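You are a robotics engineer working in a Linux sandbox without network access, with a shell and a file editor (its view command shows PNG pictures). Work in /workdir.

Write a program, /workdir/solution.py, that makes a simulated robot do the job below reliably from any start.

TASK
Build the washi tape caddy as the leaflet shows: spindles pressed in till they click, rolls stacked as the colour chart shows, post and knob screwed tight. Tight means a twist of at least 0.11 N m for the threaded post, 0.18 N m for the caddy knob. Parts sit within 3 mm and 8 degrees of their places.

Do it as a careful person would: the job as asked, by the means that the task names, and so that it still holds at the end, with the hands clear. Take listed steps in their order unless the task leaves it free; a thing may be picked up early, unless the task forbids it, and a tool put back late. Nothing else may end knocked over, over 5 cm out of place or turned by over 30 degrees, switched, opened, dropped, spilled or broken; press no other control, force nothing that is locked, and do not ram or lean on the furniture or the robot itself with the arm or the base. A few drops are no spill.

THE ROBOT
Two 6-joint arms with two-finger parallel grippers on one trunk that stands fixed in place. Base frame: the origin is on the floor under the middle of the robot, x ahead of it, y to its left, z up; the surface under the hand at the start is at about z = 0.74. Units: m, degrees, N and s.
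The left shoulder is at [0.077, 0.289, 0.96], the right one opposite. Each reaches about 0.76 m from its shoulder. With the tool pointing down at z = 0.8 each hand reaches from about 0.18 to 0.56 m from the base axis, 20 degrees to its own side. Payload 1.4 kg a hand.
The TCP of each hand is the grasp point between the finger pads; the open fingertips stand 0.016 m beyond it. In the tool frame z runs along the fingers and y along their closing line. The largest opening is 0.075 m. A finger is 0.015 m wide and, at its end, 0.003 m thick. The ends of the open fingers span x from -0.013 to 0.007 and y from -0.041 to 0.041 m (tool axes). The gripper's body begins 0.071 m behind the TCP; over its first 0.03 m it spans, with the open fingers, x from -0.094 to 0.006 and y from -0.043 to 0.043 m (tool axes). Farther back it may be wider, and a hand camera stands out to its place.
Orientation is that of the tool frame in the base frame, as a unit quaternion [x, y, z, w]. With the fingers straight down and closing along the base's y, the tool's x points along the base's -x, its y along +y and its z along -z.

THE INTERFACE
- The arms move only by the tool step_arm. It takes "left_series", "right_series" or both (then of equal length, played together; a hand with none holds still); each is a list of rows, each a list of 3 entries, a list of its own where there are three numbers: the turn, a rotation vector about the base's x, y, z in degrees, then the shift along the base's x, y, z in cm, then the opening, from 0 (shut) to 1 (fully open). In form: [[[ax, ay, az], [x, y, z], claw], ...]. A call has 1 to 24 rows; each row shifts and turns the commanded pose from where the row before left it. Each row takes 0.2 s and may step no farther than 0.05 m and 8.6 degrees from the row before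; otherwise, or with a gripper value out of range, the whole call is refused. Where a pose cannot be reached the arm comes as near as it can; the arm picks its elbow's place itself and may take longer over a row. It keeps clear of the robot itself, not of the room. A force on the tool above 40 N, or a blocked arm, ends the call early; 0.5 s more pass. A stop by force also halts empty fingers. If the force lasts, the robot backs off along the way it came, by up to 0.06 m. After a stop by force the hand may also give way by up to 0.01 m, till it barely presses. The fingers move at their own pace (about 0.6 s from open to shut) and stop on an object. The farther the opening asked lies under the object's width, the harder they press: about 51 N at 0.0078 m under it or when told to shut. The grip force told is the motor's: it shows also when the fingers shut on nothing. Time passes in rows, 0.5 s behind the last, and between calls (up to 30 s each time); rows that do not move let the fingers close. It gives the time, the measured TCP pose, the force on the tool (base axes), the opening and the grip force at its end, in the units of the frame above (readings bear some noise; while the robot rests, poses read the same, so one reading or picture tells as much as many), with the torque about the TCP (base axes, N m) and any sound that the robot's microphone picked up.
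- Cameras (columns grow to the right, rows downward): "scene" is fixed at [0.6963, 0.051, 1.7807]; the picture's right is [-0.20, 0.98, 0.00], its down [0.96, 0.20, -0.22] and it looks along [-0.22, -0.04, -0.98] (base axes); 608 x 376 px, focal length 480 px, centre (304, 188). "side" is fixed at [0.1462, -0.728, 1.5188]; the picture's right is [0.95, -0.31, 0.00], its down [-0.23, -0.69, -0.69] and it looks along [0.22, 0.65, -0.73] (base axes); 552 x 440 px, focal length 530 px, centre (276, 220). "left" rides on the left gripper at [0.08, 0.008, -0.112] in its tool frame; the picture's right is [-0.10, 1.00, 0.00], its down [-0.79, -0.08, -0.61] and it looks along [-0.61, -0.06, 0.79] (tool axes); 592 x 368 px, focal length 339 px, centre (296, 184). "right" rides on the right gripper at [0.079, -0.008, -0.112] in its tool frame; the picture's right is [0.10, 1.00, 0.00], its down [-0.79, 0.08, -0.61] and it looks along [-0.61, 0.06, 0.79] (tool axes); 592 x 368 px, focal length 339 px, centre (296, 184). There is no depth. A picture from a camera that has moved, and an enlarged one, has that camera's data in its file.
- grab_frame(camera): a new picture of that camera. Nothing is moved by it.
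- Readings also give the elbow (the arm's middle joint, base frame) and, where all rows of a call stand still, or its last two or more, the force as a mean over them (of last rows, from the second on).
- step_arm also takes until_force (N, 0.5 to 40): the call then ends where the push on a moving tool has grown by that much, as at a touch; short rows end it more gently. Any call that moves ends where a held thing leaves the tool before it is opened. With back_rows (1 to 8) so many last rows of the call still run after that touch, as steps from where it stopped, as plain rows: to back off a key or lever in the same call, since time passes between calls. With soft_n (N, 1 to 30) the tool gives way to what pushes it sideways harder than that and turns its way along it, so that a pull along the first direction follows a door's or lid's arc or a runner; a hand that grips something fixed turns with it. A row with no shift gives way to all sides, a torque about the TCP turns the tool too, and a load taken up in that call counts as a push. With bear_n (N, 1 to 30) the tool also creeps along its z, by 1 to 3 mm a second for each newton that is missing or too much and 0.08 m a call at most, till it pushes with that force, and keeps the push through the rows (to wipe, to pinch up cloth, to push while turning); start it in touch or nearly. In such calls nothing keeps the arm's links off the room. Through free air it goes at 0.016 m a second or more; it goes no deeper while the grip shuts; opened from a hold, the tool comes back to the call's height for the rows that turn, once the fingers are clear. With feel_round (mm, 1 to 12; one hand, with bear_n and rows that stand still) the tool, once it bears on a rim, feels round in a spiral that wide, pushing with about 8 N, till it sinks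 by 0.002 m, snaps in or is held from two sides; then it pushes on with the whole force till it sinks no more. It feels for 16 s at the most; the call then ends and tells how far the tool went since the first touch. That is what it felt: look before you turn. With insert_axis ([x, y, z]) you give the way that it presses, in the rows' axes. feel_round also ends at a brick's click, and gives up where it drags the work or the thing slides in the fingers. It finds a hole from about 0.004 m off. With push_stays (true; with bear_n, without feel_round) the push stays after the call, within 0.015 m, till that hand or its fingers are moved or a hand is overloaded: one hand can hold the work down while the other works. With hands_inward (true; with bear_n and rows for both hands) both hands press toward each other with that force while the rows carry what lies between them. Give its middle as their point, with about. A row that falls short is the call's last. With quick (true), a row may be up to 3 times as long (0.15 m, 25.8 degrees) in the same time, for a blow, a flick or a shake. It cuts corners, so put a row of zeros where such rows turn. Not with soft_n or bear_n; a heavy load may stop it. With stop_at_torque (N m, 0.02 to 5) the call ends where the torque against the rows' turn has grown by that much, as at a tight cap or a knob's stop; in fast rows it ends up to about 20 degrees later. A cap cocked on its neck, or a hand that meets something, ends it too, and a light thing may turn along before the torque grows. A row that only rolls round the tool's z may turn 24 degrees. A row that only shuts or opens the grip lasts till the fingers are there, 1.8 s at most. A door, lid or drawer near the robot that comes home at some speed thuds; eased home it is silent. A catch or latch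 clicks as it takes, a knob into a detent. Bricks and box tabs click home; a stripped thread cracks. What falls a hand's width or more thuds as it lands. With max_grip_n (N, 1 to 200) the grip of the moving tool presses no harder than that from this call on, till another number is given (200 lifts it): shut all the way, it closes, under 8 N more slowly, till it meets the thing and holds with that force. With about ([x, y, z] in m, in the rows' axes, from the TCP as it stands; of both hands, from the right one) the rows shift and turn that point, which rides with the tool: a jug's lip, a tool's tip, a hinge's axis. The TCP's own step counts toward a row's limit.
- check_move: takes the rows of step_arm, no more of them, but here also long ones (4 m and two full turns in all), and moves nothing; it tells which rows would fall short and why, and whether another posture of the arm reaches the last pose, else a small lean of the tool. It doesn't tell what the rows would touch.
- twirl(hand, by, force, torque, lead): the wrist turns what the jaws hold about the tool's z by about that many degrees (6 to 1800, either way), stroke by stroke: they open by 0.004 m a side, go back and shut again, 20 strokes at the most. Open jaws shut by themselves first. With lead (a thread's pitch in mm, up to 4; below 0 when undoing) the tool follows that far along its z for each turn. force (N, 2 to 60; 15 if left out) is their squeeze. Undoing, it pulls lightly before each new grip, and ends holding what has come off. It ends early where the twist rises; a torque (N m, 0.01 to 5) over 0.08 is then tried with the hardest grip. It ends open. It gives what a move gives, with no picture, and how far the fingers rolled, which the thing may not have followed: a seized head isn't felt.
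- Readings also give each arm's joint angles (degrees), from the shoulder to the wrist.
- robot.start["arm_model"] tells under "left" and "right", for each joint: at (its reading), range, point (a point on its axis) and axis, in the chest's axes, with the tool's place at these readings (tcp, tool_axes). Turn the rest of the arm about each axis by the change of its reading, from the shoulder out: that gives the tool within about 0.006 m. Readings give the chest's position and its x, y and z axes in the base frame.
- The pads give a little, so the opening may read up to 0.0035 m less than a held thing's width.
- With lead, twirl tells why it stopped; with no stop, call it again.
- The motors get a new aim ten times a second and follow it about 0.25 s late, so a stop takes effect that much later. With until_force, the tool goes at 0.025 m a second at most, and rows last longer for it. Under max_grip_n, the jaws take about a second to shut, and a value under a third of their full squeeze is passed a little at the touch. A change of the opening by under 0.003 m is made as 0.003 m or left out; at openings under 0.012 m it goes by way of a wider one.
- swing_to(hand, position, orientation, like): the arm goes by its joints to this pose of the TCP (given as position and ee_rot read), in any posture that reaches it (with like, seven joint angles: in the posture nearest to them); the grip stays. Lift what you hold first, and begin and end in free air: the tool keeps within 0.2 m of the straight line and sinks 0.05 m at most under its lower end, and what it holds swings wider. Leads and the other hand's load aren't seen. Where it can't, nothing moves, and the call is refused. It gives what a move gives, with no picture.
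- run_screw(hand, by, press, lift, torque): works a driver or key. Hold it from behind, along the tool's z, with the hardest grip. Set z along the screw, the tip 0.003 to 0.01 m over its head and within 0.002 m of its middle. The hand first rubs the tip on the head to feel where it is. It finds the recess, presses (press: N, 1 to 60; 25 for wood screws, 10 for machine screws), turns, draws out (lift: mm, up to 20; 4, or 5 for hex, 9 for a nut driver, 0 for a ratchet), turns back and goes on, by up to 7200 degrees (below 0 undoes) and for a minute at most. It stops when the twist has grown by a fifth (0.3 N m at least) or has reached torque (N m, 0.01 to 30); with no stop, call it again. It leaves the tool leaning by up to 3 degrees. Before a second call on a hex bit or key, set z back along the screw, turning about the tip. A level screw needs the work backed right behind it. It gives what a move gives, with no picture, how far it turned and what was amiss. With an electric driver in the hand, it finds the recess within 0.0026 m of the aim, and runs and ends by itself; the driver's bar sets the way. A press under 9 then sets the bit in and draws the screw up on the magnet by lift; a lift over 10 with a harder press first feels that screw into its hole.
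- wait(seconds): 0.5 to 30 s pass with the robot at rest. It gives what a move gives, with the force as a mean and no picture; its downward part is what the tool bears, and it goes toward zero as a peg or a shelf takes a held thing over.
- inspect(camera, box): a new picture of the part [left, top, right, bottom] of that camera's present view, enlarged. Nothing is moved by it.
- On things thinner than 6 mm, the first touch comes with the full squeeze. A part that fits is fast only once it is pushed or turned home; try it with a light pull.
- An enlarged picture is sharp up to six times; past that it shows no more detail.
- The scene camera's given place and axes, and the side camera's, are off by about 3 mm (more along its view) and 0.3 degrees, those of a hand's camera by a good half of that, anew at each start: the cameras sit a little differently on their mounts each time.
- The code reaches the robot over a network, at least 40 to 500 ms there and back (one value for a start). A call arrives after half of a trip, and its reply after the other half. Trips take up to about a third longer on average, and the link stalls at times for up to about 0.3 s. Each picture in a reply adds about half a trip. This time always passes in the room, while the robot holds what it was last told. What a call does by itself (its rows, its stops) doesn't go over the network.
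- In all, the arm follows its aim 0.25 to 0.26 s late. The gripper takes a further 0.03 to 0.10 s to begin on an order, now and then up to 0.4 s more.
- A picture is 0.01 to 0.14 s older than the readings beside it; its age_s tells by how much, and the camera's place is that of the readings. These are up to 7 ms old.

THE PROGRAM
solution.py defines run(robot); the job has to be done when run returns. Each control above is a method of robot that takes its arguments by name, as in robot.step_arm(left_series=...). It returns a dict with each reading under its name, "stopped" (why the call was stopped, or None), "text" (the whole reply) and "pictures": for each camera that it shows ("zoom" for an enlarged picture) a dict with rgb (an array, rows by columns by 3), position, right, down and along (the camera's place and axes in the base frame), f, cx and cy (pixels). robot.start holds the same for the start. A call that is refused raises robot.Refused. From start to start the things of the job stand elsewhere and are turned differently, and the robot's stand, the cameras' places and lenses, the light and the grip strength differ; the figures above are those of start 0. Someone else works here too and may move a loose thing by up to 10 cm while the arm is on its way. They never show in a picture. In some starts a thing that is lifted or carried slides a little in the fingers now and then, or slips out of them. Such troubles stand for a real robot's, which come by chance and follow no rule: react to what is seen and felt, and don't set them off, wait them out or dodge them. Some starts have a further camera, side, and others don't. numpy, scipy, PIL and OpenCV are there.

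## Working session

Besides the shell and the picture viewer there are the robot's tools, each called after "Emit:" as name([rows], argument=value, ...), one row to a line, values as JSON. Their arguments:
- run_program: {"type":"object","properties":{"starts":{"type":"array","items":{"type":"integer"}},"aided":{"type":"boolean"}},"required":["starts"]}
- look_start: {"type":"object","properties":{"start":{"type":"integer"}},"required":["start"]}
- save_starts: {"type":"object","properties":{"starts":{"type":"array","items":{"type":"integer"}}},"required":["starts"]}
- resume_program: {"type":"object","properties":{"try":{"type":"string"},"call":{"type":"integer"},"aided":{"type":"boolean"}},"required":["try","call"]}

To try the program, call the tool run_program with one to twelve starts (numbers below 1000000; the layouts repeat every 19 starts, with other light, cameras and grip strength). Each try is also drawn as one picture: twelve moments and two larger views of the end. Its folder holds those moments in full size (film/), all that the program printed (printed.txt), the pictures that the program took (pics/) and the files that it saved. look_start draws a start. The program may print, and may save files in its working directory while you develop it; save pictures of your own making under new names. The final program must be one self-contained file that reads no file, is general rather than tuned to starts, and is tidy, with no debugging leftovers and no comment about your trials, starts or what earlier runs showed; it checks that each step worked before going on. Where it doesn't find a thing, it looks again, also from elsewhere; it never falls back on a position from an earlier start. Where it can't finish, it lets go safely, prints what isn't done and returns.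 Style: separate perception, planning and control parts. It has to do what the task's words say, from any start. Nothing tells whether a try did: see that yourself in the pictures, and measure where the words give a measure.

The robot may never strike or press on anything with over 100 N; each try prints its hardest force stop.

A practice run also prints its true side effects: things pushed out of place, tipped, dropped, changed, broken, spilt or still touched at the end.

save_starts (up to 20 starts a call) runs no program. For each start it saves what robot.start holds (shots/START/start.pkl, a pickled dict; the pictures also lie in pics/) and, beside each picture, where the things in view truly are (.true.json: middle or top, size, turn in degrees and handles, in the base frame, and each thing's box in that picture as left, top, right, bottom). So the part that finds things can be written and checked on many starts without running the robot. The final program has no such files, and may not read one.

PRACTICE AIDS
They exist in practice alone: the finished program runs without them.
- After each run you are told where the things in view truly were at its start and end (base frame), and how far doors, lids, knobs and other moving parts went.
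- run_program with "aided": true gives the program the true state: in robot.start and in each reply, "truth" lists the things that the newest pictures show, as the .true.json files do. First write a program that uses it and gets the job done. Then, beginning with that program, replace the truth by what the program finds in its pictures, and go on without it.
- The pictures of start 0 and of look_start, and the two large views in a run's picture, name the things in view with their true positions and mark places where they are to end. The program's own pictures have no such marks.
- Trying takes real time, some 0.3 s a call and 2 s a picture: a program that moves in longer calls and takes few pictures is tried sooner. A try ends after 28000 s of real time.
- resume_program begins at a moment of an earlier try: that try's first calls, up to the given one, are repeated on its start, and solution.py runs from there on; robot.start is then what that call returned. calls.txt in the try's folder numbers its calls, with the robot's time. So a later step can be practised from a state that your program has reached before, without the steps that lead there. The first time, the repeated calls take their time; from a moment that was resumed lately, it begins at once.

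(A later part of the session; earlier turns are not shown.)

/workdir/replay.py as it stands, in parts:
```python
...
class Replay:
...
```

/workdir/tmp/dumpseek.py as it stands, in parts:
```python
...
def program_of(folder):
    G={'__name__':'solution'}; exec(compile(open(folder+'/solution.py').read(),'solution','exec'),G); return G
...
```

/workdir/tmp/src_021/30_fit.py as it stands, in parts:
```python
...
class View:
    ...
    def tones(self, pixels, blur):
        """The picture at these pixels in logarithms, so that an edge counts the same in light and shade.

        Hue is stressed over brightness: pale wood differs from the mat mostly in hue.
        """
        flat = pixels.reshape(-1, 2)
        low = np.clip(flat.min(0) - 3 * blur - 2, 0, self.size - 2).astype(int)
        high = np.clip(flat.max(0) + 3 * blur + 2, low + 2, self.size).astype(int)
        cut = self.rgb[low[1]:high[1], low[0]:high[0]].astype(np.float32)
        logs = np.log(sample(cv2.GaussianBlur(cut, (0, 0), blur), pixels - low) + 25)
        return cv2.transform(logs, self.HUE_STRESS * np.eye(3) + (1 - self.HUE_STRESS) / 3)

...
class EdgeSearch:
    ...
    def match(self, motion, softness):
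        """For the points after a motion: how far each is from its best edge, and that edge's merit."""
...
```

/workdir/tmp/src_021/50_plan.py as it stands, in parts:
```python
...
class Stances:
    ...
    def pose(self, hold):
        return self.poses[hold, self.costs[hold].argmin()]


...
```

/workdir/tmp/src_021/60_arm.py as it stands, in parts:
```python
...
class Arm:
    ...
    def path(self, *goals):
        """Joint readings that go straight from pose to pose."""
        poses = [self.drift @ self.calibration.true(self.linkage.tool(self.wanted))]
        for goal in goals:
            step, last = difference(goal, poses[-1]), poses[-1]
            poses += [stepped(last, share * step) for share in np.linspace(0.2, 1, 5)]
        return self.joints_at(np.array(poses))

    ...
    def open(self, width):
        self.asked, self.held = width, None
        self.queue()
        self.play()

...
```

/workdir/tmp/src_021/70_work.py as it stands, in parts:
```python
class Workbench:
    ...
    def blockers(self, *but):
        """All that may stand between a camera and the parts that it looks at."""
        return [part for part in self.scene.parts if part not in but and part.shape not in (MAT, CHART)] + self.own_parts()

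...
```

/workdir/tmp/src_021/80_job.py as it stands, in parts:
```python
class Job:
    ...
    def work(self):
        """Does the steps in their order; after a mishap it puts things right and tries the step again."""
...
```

View /workdir/tmp/o.png

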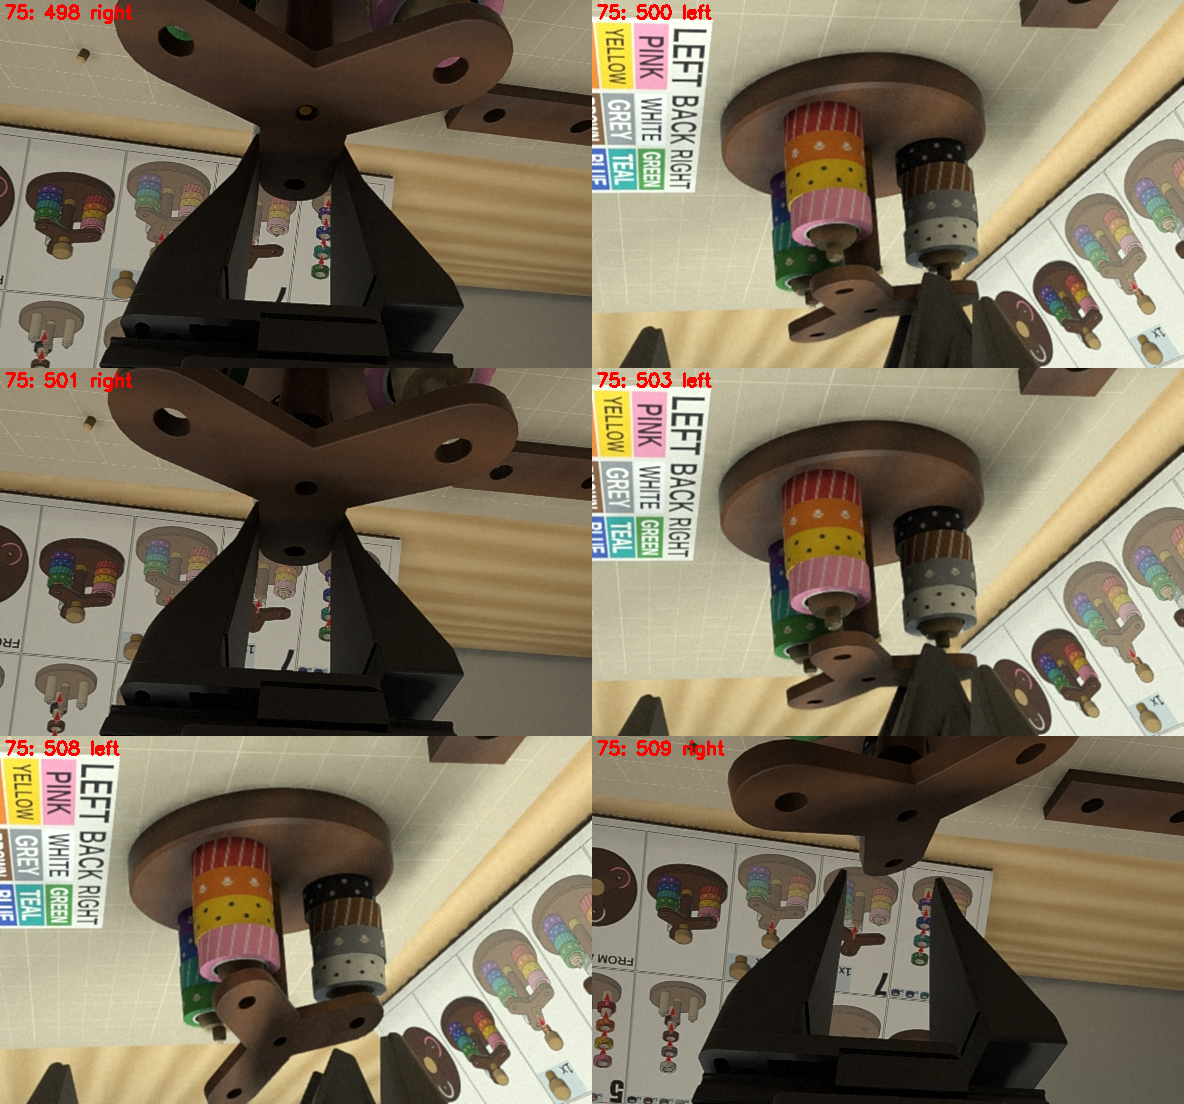

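```bash
cd /workdir && cat tmp/nt.sh; sed -n 373,402p runs/021_start75/notes.txt | grep anchor | cut -c1-150; python tmp/ov.py 021_start75 16 495 498 501; cat > tmp/an.py <<'EOF'
import re,glob,sys,numpy as np
rows=[]
for f in sorted(glob.glob(f'/workdir/runs/{sys.argv[1]}_*/notes.txt')):
    step=''; prev={}
    for l in open(f):
        if ' STEP ' in l: step=l.split(' STEP ')[1].rsplit(' ',1)[0].split()[-1]
        if re.match(r'\[\d+\] (place|pick|MISHAP|set down|STEP)',l): prev={}
        m=re.match(r'\[(\d+)\]   anchor (\w+) sup=([\d.]+)/(\d+) d=\[([^\]]*)\]',l)
        if m:
            d=np.array(m.group(5).split(),float); rows.append((f.split('/')[-2],int(m.group(1)),step,m.group(2) in prev,float(m.group(3)),int(m.group(4)),np.linalg.norm(d[:3]),np.linalg.norm(d[3:]),d)); prev[m.group(2)]=1
for again in (False,True):
  for step in ('post','spindle','roll','plate','knob'):
    r=[x for x in rows if x[2]==step and x[3]==again]
    if r: print(again,step,len(r),'sup',np.percentile([x[4] for x in r],[2,10,50]).round(2),'n',np.percentile([x[5] for x in r],[2,10,50]).round(),'turn',np.percentile([x[6] for x in r],[50,90,98]).round(1),'shift',np.percentile([x[7] for x in r],[50,90,98,100]).round(1))
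for x in rows:
    if x[4]>.4 and (x[3] and x[7]>4.5 or x[7]>10): print(*x[:6],x[8])
EOF
python tmp/an.py '0[12][81]'
```

```text
#!/bin/bash
# nt.sh run from to [pattern to exclude] [width]
sed -E "s/ sd=\[[^]]*\]//; s/'stops so far[^']*'(, )?//; s/'head pan[^']*'(, )?//; s/'hardest press[^']*'(, )?//" /workdir/runs/$1/notes.txt | grep -v "None \[\]" | awk -v a=$2 -v b=$3 '{ if (match($0,/\[[0-9]+\]/)) { n=substr($0,RSTART+1,RLENGTH-2)+0; if (n>=a && n<=b) print } }' | grep -v "${4:-anchor}" | sed -E 's/ +/ /g' | cut -c1-${5:-170}
[492]   anchor right sup=0.76/85 d=[-0.36  0.2   1.28  3.74  1.63  0.72] sd=[0.19 0.19 0.36 0.29 0.18 0.45]
[495]   anchor right sup=0.65/76 d=[-0.05 -0.05 -0.17 -0.28  0.92  0.02] sd=[0.2  0.15 0.27 0.27 0.19 0.32]
[498]   anchor right sup=0.47/113 d=[-0.06  0.02 -2.03  1.96  1.09  6.96] sd=[0.19 0.33 0.26 0.32 0.09 0.37]
[501]   anchor right sup=0.46/97 d=[-0.57 -0.15  0.03 -0.42 -1.56  2.  ] sd=[0.19 0.38 0.42 0.37 0.12 0.39]
[504]   anchor right sup=0.46/118 d=[-0.07 -0.22  0.8  -1.48  0.41  1.85] sd=[0.21 0.25 0.25 0.27 0.16 0.23]
[509]   anchor right sup=0.27/98 d=[ 0.28  0.39 -0.98 -4.56  3.81  1.34] sd=[0.21 0.25 0.21 0.64 0.28 0.44]
495 pads in part [30.34 -0.2   4.28] axis in tool [-0.34  0.   -0.94] axis [-0.  0.  1.]
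498 pads in part [29.45 -0.3   5.05] axis in tool [-0.35 -0.01 -0.94] axis [ 0.   -0.01  1.  ]
501 pads in part [29.9  -0.26  4.05] axis in tool [-0.42 -0.   -0.91] axis [ 0.08 -0.01  1.  ]
end of record
False post 50 sup [0.64 0.71 0.84] n [ 70. 122. 225.] turn [0.5 1.2 1.3] shift [2.9 5.3 7.6 8. ]
False spindle 119 sup [0.59 0.63 0.75] n [107. 230. 419.] turn [0.5 1.3 2. ] shift [ 3.5  5.4  7.2 10.9]
False roll 426 sup [0.54 0.6  0.71] n [161. 256. 730.] turn [0.5 0.9 1.5] shift [3.  5.6 7.  8.3]
False plate 56 sup [0.44 0.51 0.64] n [  87.  146. 1268.] turn [0.5 0.9 1.1] shift [3.5 5.6 6.5 7.3]
False knob 31 sup [0.47 0.54 0.65] n [307. 351. 608.] turn [0.4 0.8 1.4] shift [2.9 5.9 6.5 6.5]
True post 84 sup [0.73 0.79 0.93] n [ 38. 109. 124.] turn [0.3 1.7 2.6] shift [1.1 2.3 2.8 3.2]
True spindle 310 sup [0.57 0.63 0.75] n [139. 203. 309.] turn [0.3 1.  2.2] shift [ 1.4  2.7  5.5 18.1]
True roll 594 sup [0.51 0.57 0.69] n [209. 277. 658.] turn [0.2 0.5 1. ] shift [1.1 2.3 3.7 6.1]
True plate 124 sup [0.44 0.49 0.64] n [ 57.  75. 176.] turn [0.3 1.1 2.1] shift [1.1 2.7 6.8 8.4]
True knob 70 sup [0.44 0.48 0.57] n [115. 281. 543.] turn [0.3 1.  1.7] shift [1.6 3.6 4.7 6. ]
018_start31 163 spindle False 0.65 260 [  0.28  -0.36   3.98   0.29 -10.79  -1.11]
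018_start31 243 spindle True 0.52 243 [ 0.08  0.2  -4.39  5.36 -2.04  2.11]
021_start41 701 knob True 0.5 468 [-0.04 -0.17 -0.13 -0.78  4.65  1.29]
021_start42 520 plate True 0.47 235 [ 0.18  0.67  1.23 -2.79 -1.62  3.66]
021_start42 528 plate True 0.62 37 [-0.01  0.39  1.99  7.12  1.04 -4.27]
021_start42 660 knob True 0.51 428 [-0.03 -0.49  0.38  5.74 -1.56  0.52]
021_start44 259 roll True 0.57 313 [-0.02  0.02  0.32 -0.72 -4.1   2.15]
021_start44 295 roll True 0.56 386 [ 0.08 -0.33  0.69 -3.73  0.68  2.78]
021_start48 507 plate True 0.66 50 [-0.11  0.43  0.58  6.51  0.71 -3.57]
021_start49 500 roll True 0.44 392 [-0.04  0.   -2.31 -5.51  1.09  2.27]
021_start59 245 spindle True 0.52 261 [ 0.12  0.26 -3.76  4.32 -1.59  2.02]
021_start66 206 spindle True 0.62 308 [-0.05 -0.07  0.31  3.92 -2.76 -0.39]
021_start66 209 spindle True 0.58 233 [ 0.03  0.16 -1.07 -4.17  4.14 -0.18]
021_start66 221 spindle True 0.65 285 [ 0.04 -0.03 -0.13  6.08 -3.44 -0.46]
021_start66 227 spindle True 0.6 303 [-0.13 -0.21 -1.48 -5.34  1.45  2.32]
021_start66 230 spindle True 0.71 275 [ 0.04  0.01  0.72  5.16 -1.45 -1.79]
021_start66 233 spindle True 0.6 237 [ 0.07  0.18  0.67 -4.33  4.21  0.49]
021_start66 240 spindle True 0.72 218 [ -0.43  -0.55  -0.55  14.71 -10.25  -2.55]
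021_start66 307 roll True 0.55 296 [-0.06  0.16 -0.66 -2.97 -0.71  3.59]
021_start75 498 plate True 0.47 113 [-0.06  0.02 -2.03  1.96  1.09  6.96]
```

View /workdir/tmp/o.png

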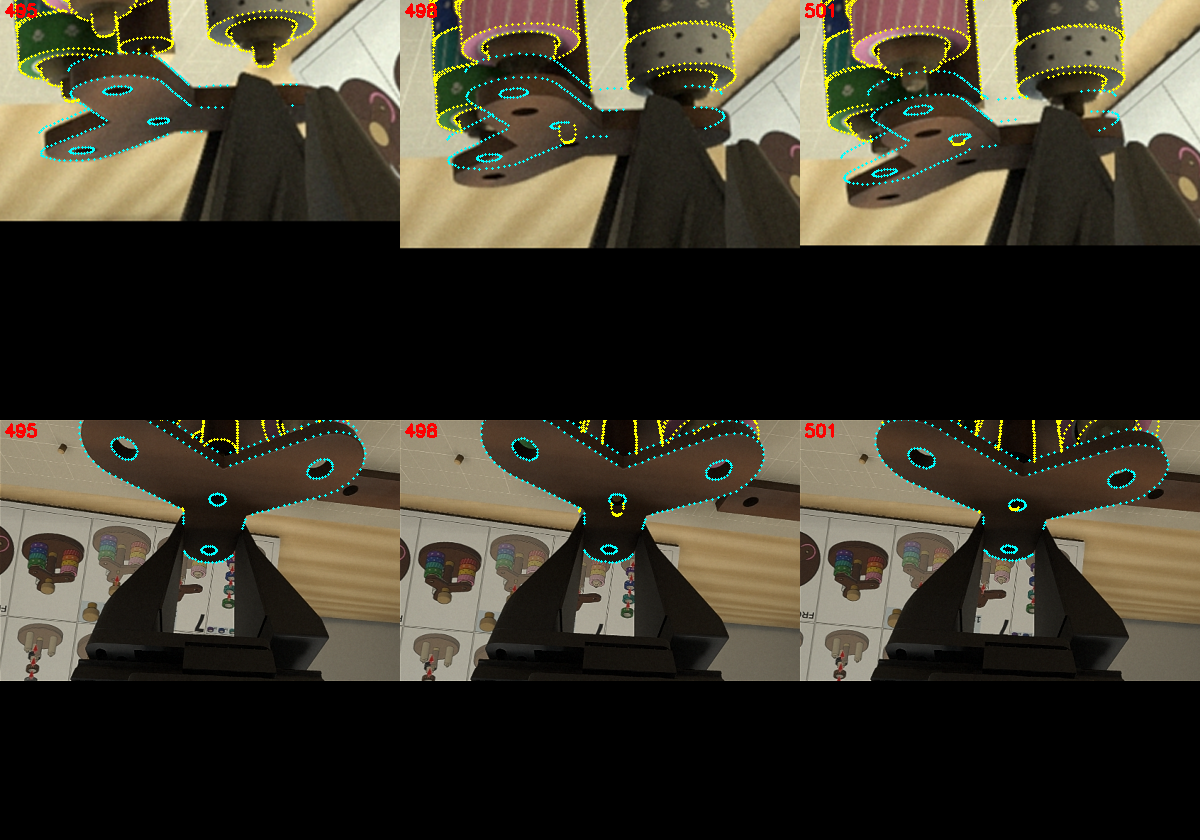

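```bash
cd /workdir && cat tmp/dumpseek.py | head -40; sed -n 1,62p src/30_fit.py | grep -A6 "def slop"; cat > tmp/wit.py <<'EOF'
"""wit.py run... : replays, and pickles the inputs of each see_held (state before + the two pictures) """
import sys; sys.path.insert(0,'/workdir'); sys.path.insert(0,'/workdir/tmp')
from dumpseek import *
Refused=Replay.Refused
for run in sys.argv[1:]:
    folder='runs/'+run; G=program_of(folder); np.set_printoptions(precision=2,suppress=True,linewidth=200)
    W=G['Workbench']; bv=W.both_views; sh=W.see_held; last={}; out=open(f'/workdir/tmp/wit_{run}.txt','w'); states=[]
    import io
    def both(B,arm,part): last['v']=bv(B,arm,part); return last['v']
    def held(B,arm,whole=False):
        buf=io.BytesIO(); reply=B.link.reply; lenses=B.link.lenses
        strip=lambda d:{k:dict(p,rgb=np.zeros((1,1,3),np.uint8) if False else p['rgb']) for k,p in d.items()}
        B.link.lenses=None; B.link.reply=dict(reply,pictures={}); G['Pk'](buf).dump((G['REC'].n,(B,arm,whole))); B.link.reply,B.link.lenses=reply,lenses
        try: sh(B,arm,whole)
        finally:
            p=arm.held; s=[G['fit_edges']([p],[v],p.middle,G['spread'](.3,.4),.001,B.blockers(p)) for v in last['v']]
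            states.append((G['REC'].n,p.name,buf.getvalue(),p.pose.copy(),[(f.support,f.seen) for f in s]))
    W.both_views=both; W.see_held=held
    R=Replay(folder); G['REC']=G['Rec'](R); J=G['load'](folder+'/ck_0.pkl'); R.k=G['REC'].n
    try: J.work()
    except End as e: print(run,e)
    except Exception as e: print(run,'exc',e)
    pickle.dump(states,open(f'/workdir/tmp/wit_{run}.pkl','wb')); os.remove(f'/workdir/tmp/wit_{run}.txt')
    print(run,len(states),[(n,name,[(round(a,2),b) for a,b in s]) for n,name,_,_,s in states if min(a for a,b in s)<.45],flush=True)
EOF
cd /workdir; (python tmp/wit.py 021_start{39,41,42,44,48,49} > tmp/w1.txt 2>&1 &) ; (python tmp/wit.py 021_start{66,55,59,62,70,75} > tmp/w2.txt 2>&1 &); sleep 570; cat tmp/w1.txt tmp/w2.txt | sed 's/np.float64//g; s/np.float32//g' | cut -c1-900
```

```text
"""replays a run and saves every see_held / see_seated / anchor / follow situation"""
import sys; sys.path.insert(0,'/workdir')
from replay import *
import copy
def program_of(folder):
    G={'__name__':'solution'}; exec(compile(open(folder+'/solution.py').read(),'solution','exec'),G); return G
def pack(G,b):
    if isinstance(b,G['Gripper']): return ('G',b.pose.copy(),b.opening)
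    if isinstance(b.shape,G['Cluster']): return ('C',np.c_[b.shape.centres[:,0],b.shape.radii],b.pose.copy())
    return ('P',b.shape.name,b.pose.copy(),b.colour)
def packv(v): return (cv2.imencode('.png',np.ascontiguousarray(v.rgb))[1],v.focal,v.centre,v.pose.copy())
if __name__=='__main__':
  for folder in sys.argv[1:]:
    G=program_of(folder); out=[]; inner=G['seek_edges']
    def se(parts,views,pivot,doubt,grain,blockers,shifts,turns=(np.eye(4),),*a,**k):
        f=inner(parts,views,pivot,doubt,grain,blockers,shifts,turns,*a,**k); fr=sys._getframe(1); who=fr.f_code.co_name
        if who in ('see_held','see_seated'):
            arm=fr.f_locals.get('arm')
            out.append(dict(n=G['REC'].n,who=who,parts=[pack(G,p) for p in parts],views=[packv(v) for v in views],pivot=pivot,doubt=doubt,grain=grain,blockers=[pack(G,b) for b in blockers],shifts=shifts,turns=turns,fit=(f.motion,f.support,f.seen),tool=arm.pose if arm else None))
        return f
    G['seek_edges']=se; G['which']=lambda r:-1
    play(G,folder); pickle.dump(out,open('tmp/seek_'+folder.split('/')[-1]+'.pkl','wb')); print(folder,len(out))
    def slop(self, place):
        """By how much this view may differ from another camera's about a place: most of all in distance."""
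        sight = np.r_[0, 0, 0, place - self.eye]
        return spread(0.15, 0.15) + 0.015 ** 2 * np.outer(sight, sight)

    def onto_level(self, points, height):
        """Where the lines of sight through the points meet a level plane."""
red roll: the red roll is not where it was
021_start39 44 []
teal roll: the teal roll does not go on
021_start41 56 []
left spindle: the left spindle is not seen to be home
021_start66 58 [(206, 'spindle', [((0.21), 135), ((0.62), 153)]), (221, 'spindle', [((0.24), 136), ((0.67), 155)]), (224, 'spindle', [((0.12), 136), ((0.67), 156)]), (227, 'spindle', [((0.51), 135), ((0.4), 151)]), (230, 'spindle', [((0.27), 135), ((0.71), 154)]), (233, 'spindle', [((0.43), 113), ((0.73), 126)])]
021_start55 46 []
```

```bash
cd /workdir && tmp/nt.sh 021_start66 180 290 "zzz" 150; python tmp/ov.py 021_start66 2 203 206 209 221
```

```text
[183] pick spindle left 3.911 sup=0.65/198 d=[ 0.02 -0.44 0.14 -1.61 5.19 0.75]
[183] reversed 4.468 against 7.045
[186] shut 0.0216 43.3 [ 0.21 -0.41 0.02 0.71 0.84 -0.42]
[187] set down spindle [ 0.27 -0.02 0.76] 0.568 0 0
[195] pick spindle left 2.219 sup=0.71/181 d=[-0.05 0.08 0.42 -1. 1.42 -0.12]
[195] reversed 4.623 against 7.49
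[198] shut 0.0216 41.4 [-0.18 -0.19 -0.07 0.55 -0.35 0.07]
[200] anchor right sup=0.69/536 d=[-0.06 0.37 -0.67 -2.05 1.27 2.47]
[200] place 0.4462 lean 65
[200] TIGHT -3.062 30 22
[200] route 16 -30.63 -5.634
[202] follow sup=0.70/536 d=[-0. -0. -0.18 0.02 0.17 -0.01]
[203] anchor left sup=0.62/301 d=[ 0.15 0.14 -1.04 1.92 -3.49 1.99]
[203] held sup=0.62/284 d=[ 0.42 0.99 -0.03 1.97 -0.72 -0.19] wide 7.969 7.983 0.3926
[203] reversed 5.133 against 7.983
[203] align [ 0.02 -1.16 -1.24 1.57 -2.48 -14.58]
[205] follow sup=0.68/531 d=[-0. -0. -0.09 -0.02 -0.01 -0. ]
[206] anchor left sup=0.62/308 d=[-0.05 -0.07 0.31 3.92 -2.76 -0.39]
[206] held sup=0.62/286 d=[-0.07 -0.65 -0.01 3.53 -1.57 0.05] wide 4.176 7.877 4.324
[208] follow sup=0.70/513 d=[ 0. -0. 0.12 0. -0.16 -0. ]
[209] anchor left sup=0.58/233 d=[ 0.03 0.16 -1.07 -4.17 4.14 -0.18]
[209] held sup=0.65/270 d=[ 0.22 0.92 0.01 -3.95 1.5 0.24] wide 4.1 8.137 4.323
[209] peck 0 before [-0.02 0.74 -0.35 -0.84 -2. -1.38] after [ 0. 0. 0. 1.48 -5.51 -0.05] aside [0. 0.] [-2.6, 1.3, 5.1]
[209] align [ 0.48 0.08 -0.44 -1.48 5.51 3.55]
[211] follow sup=0.66/525 d=[0. 0. 0.01 0.1 0.44 0. ]
[212] anchor left sup=0.57/288 d=[-0.04 -0.05 0.59 0.49 0.21 1.11]
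[212] held sup=0.63/266 d=[-0.02 -0.13 0.05 -0.59 0.38 -0.59] near 7.792 7.741 0.06725
[214] follow sup=0.69/517 d=[ 0. -0. -0.19 -0.06 -0.08 0. ]
[215] anchor left sup=0.63/255 d=[ 0.06 0.19 -1.75 0.11 0.36 -0.73]
[215] held sup=0.63/247 d=[-0.06 -0.02 -0.03 1.4 -0.45 0.27] wide 7.205 7.589 0.2909
[215] peck 1 before [-0.1 -0.12 0.92 1.5 -1.92 2.64] after [ 0. 0. 0. 1.36 -0.12 -0.53] aside [-0. 0.] [-1.8, 1.4, 3.0]
[217] follow sup=0.70/517 d=[ 0. 0. -0.01 0.07 0.16 0. ]
[218] anchor left sup=0.64/288 d=[ 0.05 0.06 -1.43 -0.56 -0.06 -0.48]
[218] held sup=0.63/252 d=[ 0.05 0.08 -0.03 0.78 -0.31 0.21] wide 7.445 7.621 0.09223
[218] circled [ 1.21 -0.61 -0.23] False [2.5, -2.6, 0.1]
[220] follow sup=0.70/518 d=[ 0. -0. 0.05 0. 0.03 0. ]
[221] anchor left sup=0.65/285 d=[ 0.04 -0.03 -0.13 6.08 -3.44 -0.46]
[221] held sup=0.55/287 d=[ 0.09 -0.18 -0.02 5.44 -2.28 0.8 ] wide 3.658 6.729 7.375
[221] peck 2 before [ 0.74 0.65 -1.31 -1.21 0.61 3.73] after [0. 0. 0. 0.41 1.02 1.15] aside [ 0. -0.] [-2.4, 1.3, 4.3]
[223] follow sup=0.69/522 d=[-0. -0. -0.13 0.09 -0.01 0. ]
[224] anchor left sup=0.63/299 d=[-0.01 -0.06 -0.06 -1.18 -0.4 -0.38]
[224] held sup=0.66/293 d=[ 0.56 1.12 -0.12 -0.7 0.16 -0.1 ] near 8.669 3.609 8.104
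[224] circled [ 7.17 -2.79 0.83] False [0.7, -1.6, 1.4]
[224] align [ 0.2 0.16 0.14 -7.17 2.79 2.67]
[226] follow sup=0.67/530 d=[ 0. -0. -0.01 -0.17 0.05 0. ]
[227] anchor left sup=0.60/303 d=[-0.13 -0.21 -1.48 -5.34 1.45 2.32]
[227] held sup=0.50/288 d=[-0.03 0.31 0.05 -5.08 2.03 -0.53] wide 3.373 5.986 5.173
[229] follow sup=0.70/506 d=[ 0. 0. 0.15 0.11 -0.12 0. ]
[230] anchor left sup=0.71/275 d=[ 0.04 0.01 0.72 5.16 -1.45 -1.79]
[230] held sup=0.64/273 d=[ 0.01 0.21 0.04 4.3 -1.8 0.91] wide 3.175 8.15 4.797
[230] peck 3 before [-0.19 -0.32 -1.13 0.85 -0.26 1.79] after [ 0. 0. 0. -0.22 -1.6 0.5 ] aside [0. 0.] [-3.0, 2.4, 7.6]
[232] follow sup=0.69/498 d=[ 0. -0. -0.04 -0.49 0.93 0. ]
[233] anchor left sup=0.60/237 d=[ 0.07 0.18 0.67 -4.33 4.21 0.49]
[233] held sup=0.53/241 d=[ 0.4 1.7 0.01 -5.08 2.2 1.08] wide 3.883 5.891 4.204
[233] circled [-1.31 -2.75 -7.37] True [0.4, -0.7, 2.3]
[234] press 10 [-0.4 -0.1 -0.26 -2.25 -0.39 -0.24] [-2.6, 3.2, 10.1] [-0.02, 0.01, -0.02]
 [235] None ['heard: snap']
[235] press 15 [-0.16 0.22 -0.55 -3.77 0.1 -3.29] [-2.6, 2.4, 10.4] [-0.16, -0.41, -0.12]
[236] eased [-0.38 -0.2 -0.09 -0.42 -1.14 2.61] [-0.8, 0.7, 4.1]
[239] follow sup=0.68/497 d=[ 0. 0. -0.05 0.38 0.07 0. ]
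[240] anchor left sup=0.72/218 d=[ -0.43 -0.55 -0.55 14.71 -10.25 -2.55]
[240] seated sup=0.45/272 d=[ 0.02 0.04 -0.02 0. 0.55 -0.51] [-0.02 0.56 4.49]
[240] MISHAP the left spindle is not seen to be home
[240] STEP left spindle 498.5
[246] follow sup=0.83/537 d=[-0. -0. -0.58 -0.48 -1.14 0. ]
[251] anchor left sup=0.57/536 d=[ 0.03 -0.06 1.31 1.16 -3.39 2.98]
[252] anchor right sup=0.63/535 d=[-0.07 0.26 -0.09 -2.12 2.71 2.71]
[252] seated sup=0.76/308 d=[-0.1 0.21 -0.12 0.49 0.69 -4.96] [0.38 0.63 0.04]
[252] CKPT 3 cpu 101.1
[252] STEP right spindle 529.9
[254] pick spindle left 5.175 sup=0.65/181 d=[ 0.92 -1.42 1.4 -2.46 0.33 0.98]
[254] reversed 4.535 against 6.751
[256] shut 0.0216 40.7 [ 0.41 -0.07 0.25 0.07 0.32 -0.21]
[257] set down spindle [0.38 0.23 0.76] 1.112 0 0
[267] pick spindle right 1.68 sup=0.94/132 d=[ 0.4 0. 0.43 -0.29 -0.14 1.97]
[267] reversed 7.884 against 9.046
[270] shut 0.0216 44.5 [ 0.03 0.17 0.3 -0.13 0.38 -0.15]
[272] anchor left sup=1.00/42 d=[ 0.26 -0.08 -0.13 1.32 -1.48 2.88]
[272] place 0.8775 lean 45
[275] follow sup=0.66/593 d=[-0. 0. 0.83 0.27 -0.41 0.01]
[276] anchor right sup=0.71/537 d=[-0.04 0.32 -0.44 0.67 -2.18 0.71]
[276] held sup=0.81/271 d=[-0.12 0.2 -0.26 -0.06 0.39 1.25] near 10.82 10.81 0.07754
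[276] reversed 7.448 against 10.82
[276] align [ 0.1 0.18 0.24 2.37 -0.11 -16.34]
[278] follow sup=0.65/589 d=[-0. 0. 0.2 -0.09 0.01 0.01]
[279] anchor right sup=0.71/521 d=[ 0.06 -0.02 -0.32 0.91 0.2 -0. ]
[279] held sup=0.82/267 d=[ 0.12 -0.08 -0.76 0.07 0.09 -0.31] near 10.98 7.328 24.78
[281] follow sup=0.66/564 d=[-0. 0. -0.13 -0.02 0.16 0.02]
[282] anchor right sup=0.71/504 d=[-0.24 -0.15 0.54 -0.83 1.58 -0.68]
[282] held sup=0.79/270 d=[ 0.11 0.02 -0.96 0.05 0.07 -0.1 ] near 10.57 10.46 0.2359
[282] peck 0 before [-0.07 0.26 0.2 0.23 -0.58 -1.3 ] after [ 0. 0. 0. -0.12 0.58 -0.82] aside [0. 0.] [0.8, -1.8, 4.6]
[284] follow sup=0.67/556 d=[-0. 0. 0. -0.01 -0.11 0.01]
[285] anchor right sup=0.71/502 d=[-0.05 0.08 -0.22 0.6 -0.91 -0.29]
[285] held sup=0.84/243 d=[ 0.03 -0.04 -0.67 -0.03 -0.03 -0.02] near 10.68 6.829 24.92
[285] circled [-0.17 0.28 -8.36] True [3.2, 0.0, 3.2]
[286] press 10 [ 0.17 0.48 0.02 -0.26 -0.37 -1.12] [1.4, -0.1, 13.0] [-0.06, -0.12, 0.0]
 [287] None ['heard: snap']
[287] press 15 [-0.04 0.19 0.34 -1. -0.8 -2.97] [-0.9, 0.9, 16.0] [0.08, -0.28, 0.03]
[288] eased [ 1.14 0.18 0.06 -0.82 1.13 1.38] [6.3, -1.5, 1.1]
203 pads in part [-2.6   0.09 43.54] axis in tool [-0.91 -0.   -0.41] axis [0.02 0.   1.  ]
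206 pads in part [-6.44  0.45 43.54] axis in tool [-0.91 -0.   -0.42] axis [-0.01 -0.    1.  ]
209 pads in part [-2.22  0.27 43.28] axis in tool [-0.92 -0.   -0.4 ] axis [-0.    0.01  1.  ]
221 pads in part [-9.75  0.58 42.75] axis in tool [-0.91 -0.01 -0.4 ] axis [-0.02  0.01  1.  ]
end of record
```

View /workdir/tmp/o.png

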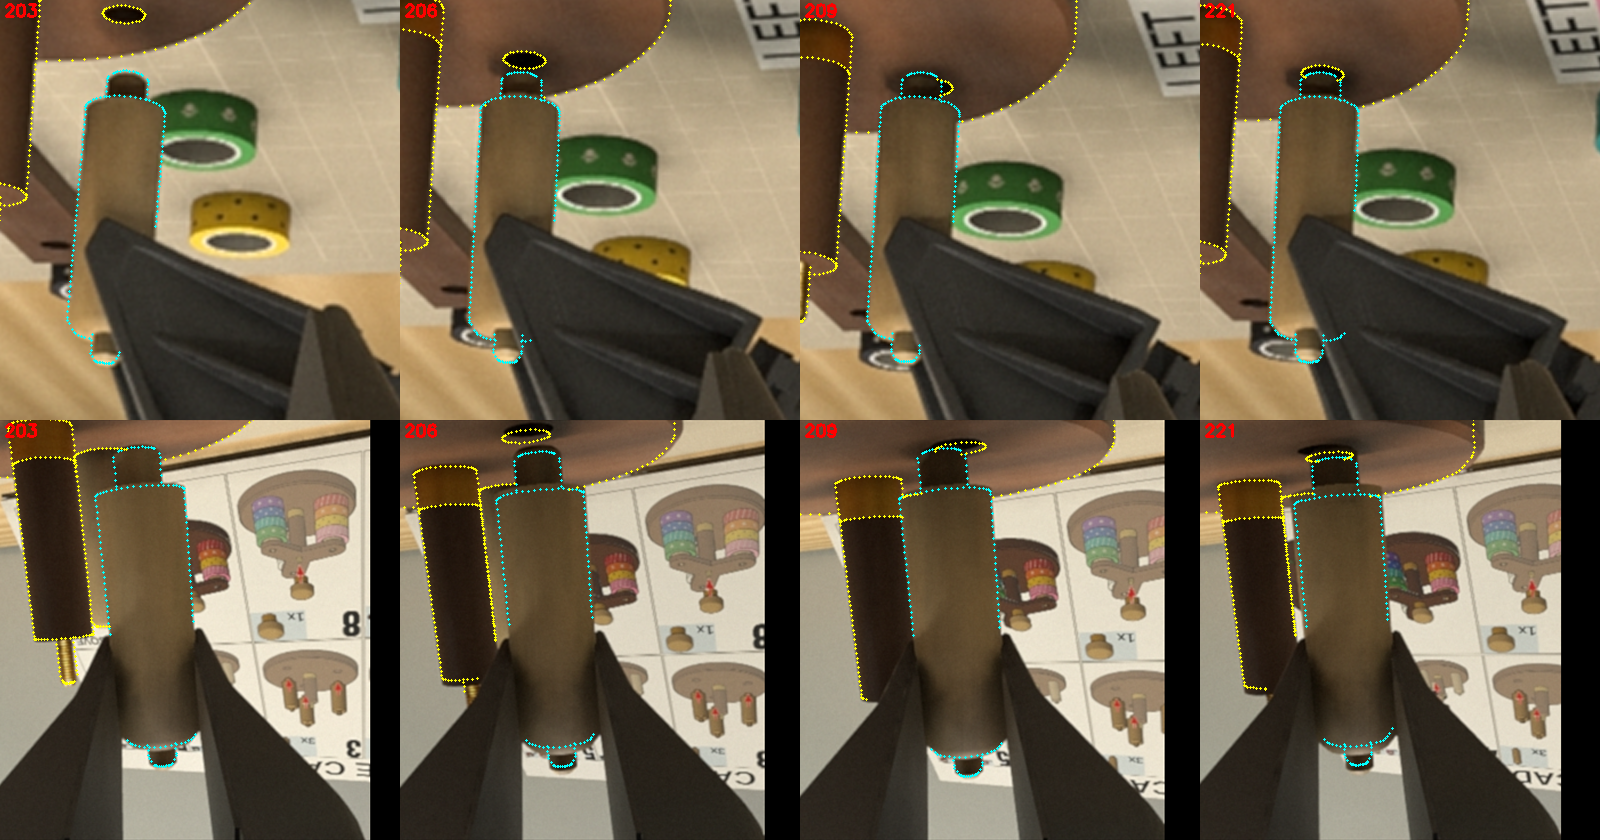

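```bash
cd /workdir; sleep 500; cat tmp/w1.txt tmp/w2.txt | sed 's/np.float64//g; s/np.float32//g' | grep -v "^[a-z]" | cut -c1-600; ls -la tmp/wit_*; pgrep -fa wit.py
```

```text
021_start39 44 []
021_start41 56 []
021_start42 46 []
021_start44 48 []
021_start48 47 []
021_start66 58 [(206, 'spindle', [((0.21), 135), ((0.62), 153)]), (221, 'spindle', [((0.24), 136), ((0.67), 155)]), (224, 'spindle', [((0.12), 136), ((0.67), 156)]), (227, 'spindle', [((0.51), 135), ((0.4), 151)]), (230, 'spindle', [((0.27), 135), ((0.71), 154)]), (233, 'spindle', [((0.43), 113), ((0.73), 126)])]
021_start55 46 []
021_start59 46 []
021_start62 43 [(510, 'plate', [((0.45), 183), ((0.76), 232)])]
-rw-r--r-- 1 agent agent 2044189 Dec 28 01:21 tmp/wit_021_start39.pkl
-rw-r--r-- 1 agent agent 2551307 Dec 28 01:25 tmp/wit_021_start41.pkl
-rw-r--r-- 1 agent agent 2096641 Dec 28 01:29 tmp/wit_021_start42.pkl
-rw-r--r-- 1 agent agent 2221186 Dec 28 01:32 tmp/wit_021_start44.pkl
-rw-r--r-- 1 agent agent 2177637 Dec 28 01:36 tmp/wit_021_start48.pkl
-rw-r--r-- 1 agent agent       0 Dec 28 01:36 tmp/wit_021_start49.txt
-rw-r--r-- 1 agent agent 2131257 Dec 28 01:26 tmp/wit_021_start55.pkl
-rw-r--r-- 1 agent agent 2136228 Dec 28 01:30 tmp/wit_021_start59.pkl
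-rw-r--r-- 1 agent agent 1957349 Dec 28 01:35 tmp/wit_021_start62.pkl
-rw-r--r-- 1 agent agent 2692685 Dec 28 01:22 tmp/wit_021_start66.pkl
-rw-r--r-- 1 agent agent       0 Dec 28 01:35 tmp/wit_021_start70.txt
```

```bash
cd /workdir; wc -l src/*; cat tmp/w1.txt tmp/w2.txt | tail -30; ps aux | grep python | head; ls tmp/wit_*
```

```text
    25 src/10_head.py
   468 src/20_geometry.py
    89 src/25_linkage.py
   281 src/30_fit.py
   110 src/35_spot.py
   274 src/40_survey.py
   110 src/45_calibrate.py
   468 src/50_plan.py
   220 src/60_arm.py
   515 src/70_work.py
   148 src/80_job.py
    14 src/90_run.py
  2722 total
red roll: the red roll is not where it was
021_start39 44 []
teal roll: the teal roll does not go on
021_start41 56 []
orange roll: the orange roll is not where it was
knob: the base is not where it was
021_start42 46 []
plate: the plate does not go on
021_start44 48 []
021_start48 47 []
left spindle: the left spindle is not seen to be home
021_start66 58 [(206, 'spindle', [(np.float64(0.21), 135), (np.float64(0.62), 153)]), (221, 'spindle', [(np.float64(0.24), 136), (np.float64(0.67), 155)]), (224, 'spindle', [(np.float64(0.12), 136), (np.float64(0.67), 156)]), (227, 'spindle', [(np.float64(0.51), 135), (np.float64(0.4), 151)]), (230, 'spindle', [(np.float64(0.27), 135), (np.float64(0.71), 154)]), (233, 'spindle', [(np.float64(0.43), 113), (np.float64(0.73), 126)])]
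021_start55 46 []
orange roll: the orange roll is not where it was
021_start59 46 []
021_start62 43 [(510, 'plate', [(np.float64(0.45), 183), (np.float64(0.76), 232)])]
agent    11039  0.0  0.0   4320  2648 ?        S    01:39   0:00 grep python
tmp/wit_021_start39.pkl
tmp/wit_021_start41.pkl
tmp/wit_021_start42.pkl
tmp/wit_021_start44.pkl
tmp/wit_021_start48.pkl
tmp/wit_021_start49.txt
tmp/wit_021_start55.pkl
tmp/wit_021_start59.pkl
tmp/wit_021_start62.pkl
tmp/wit_021_start66.pkl
tmp/wit_021_start70.txt
```

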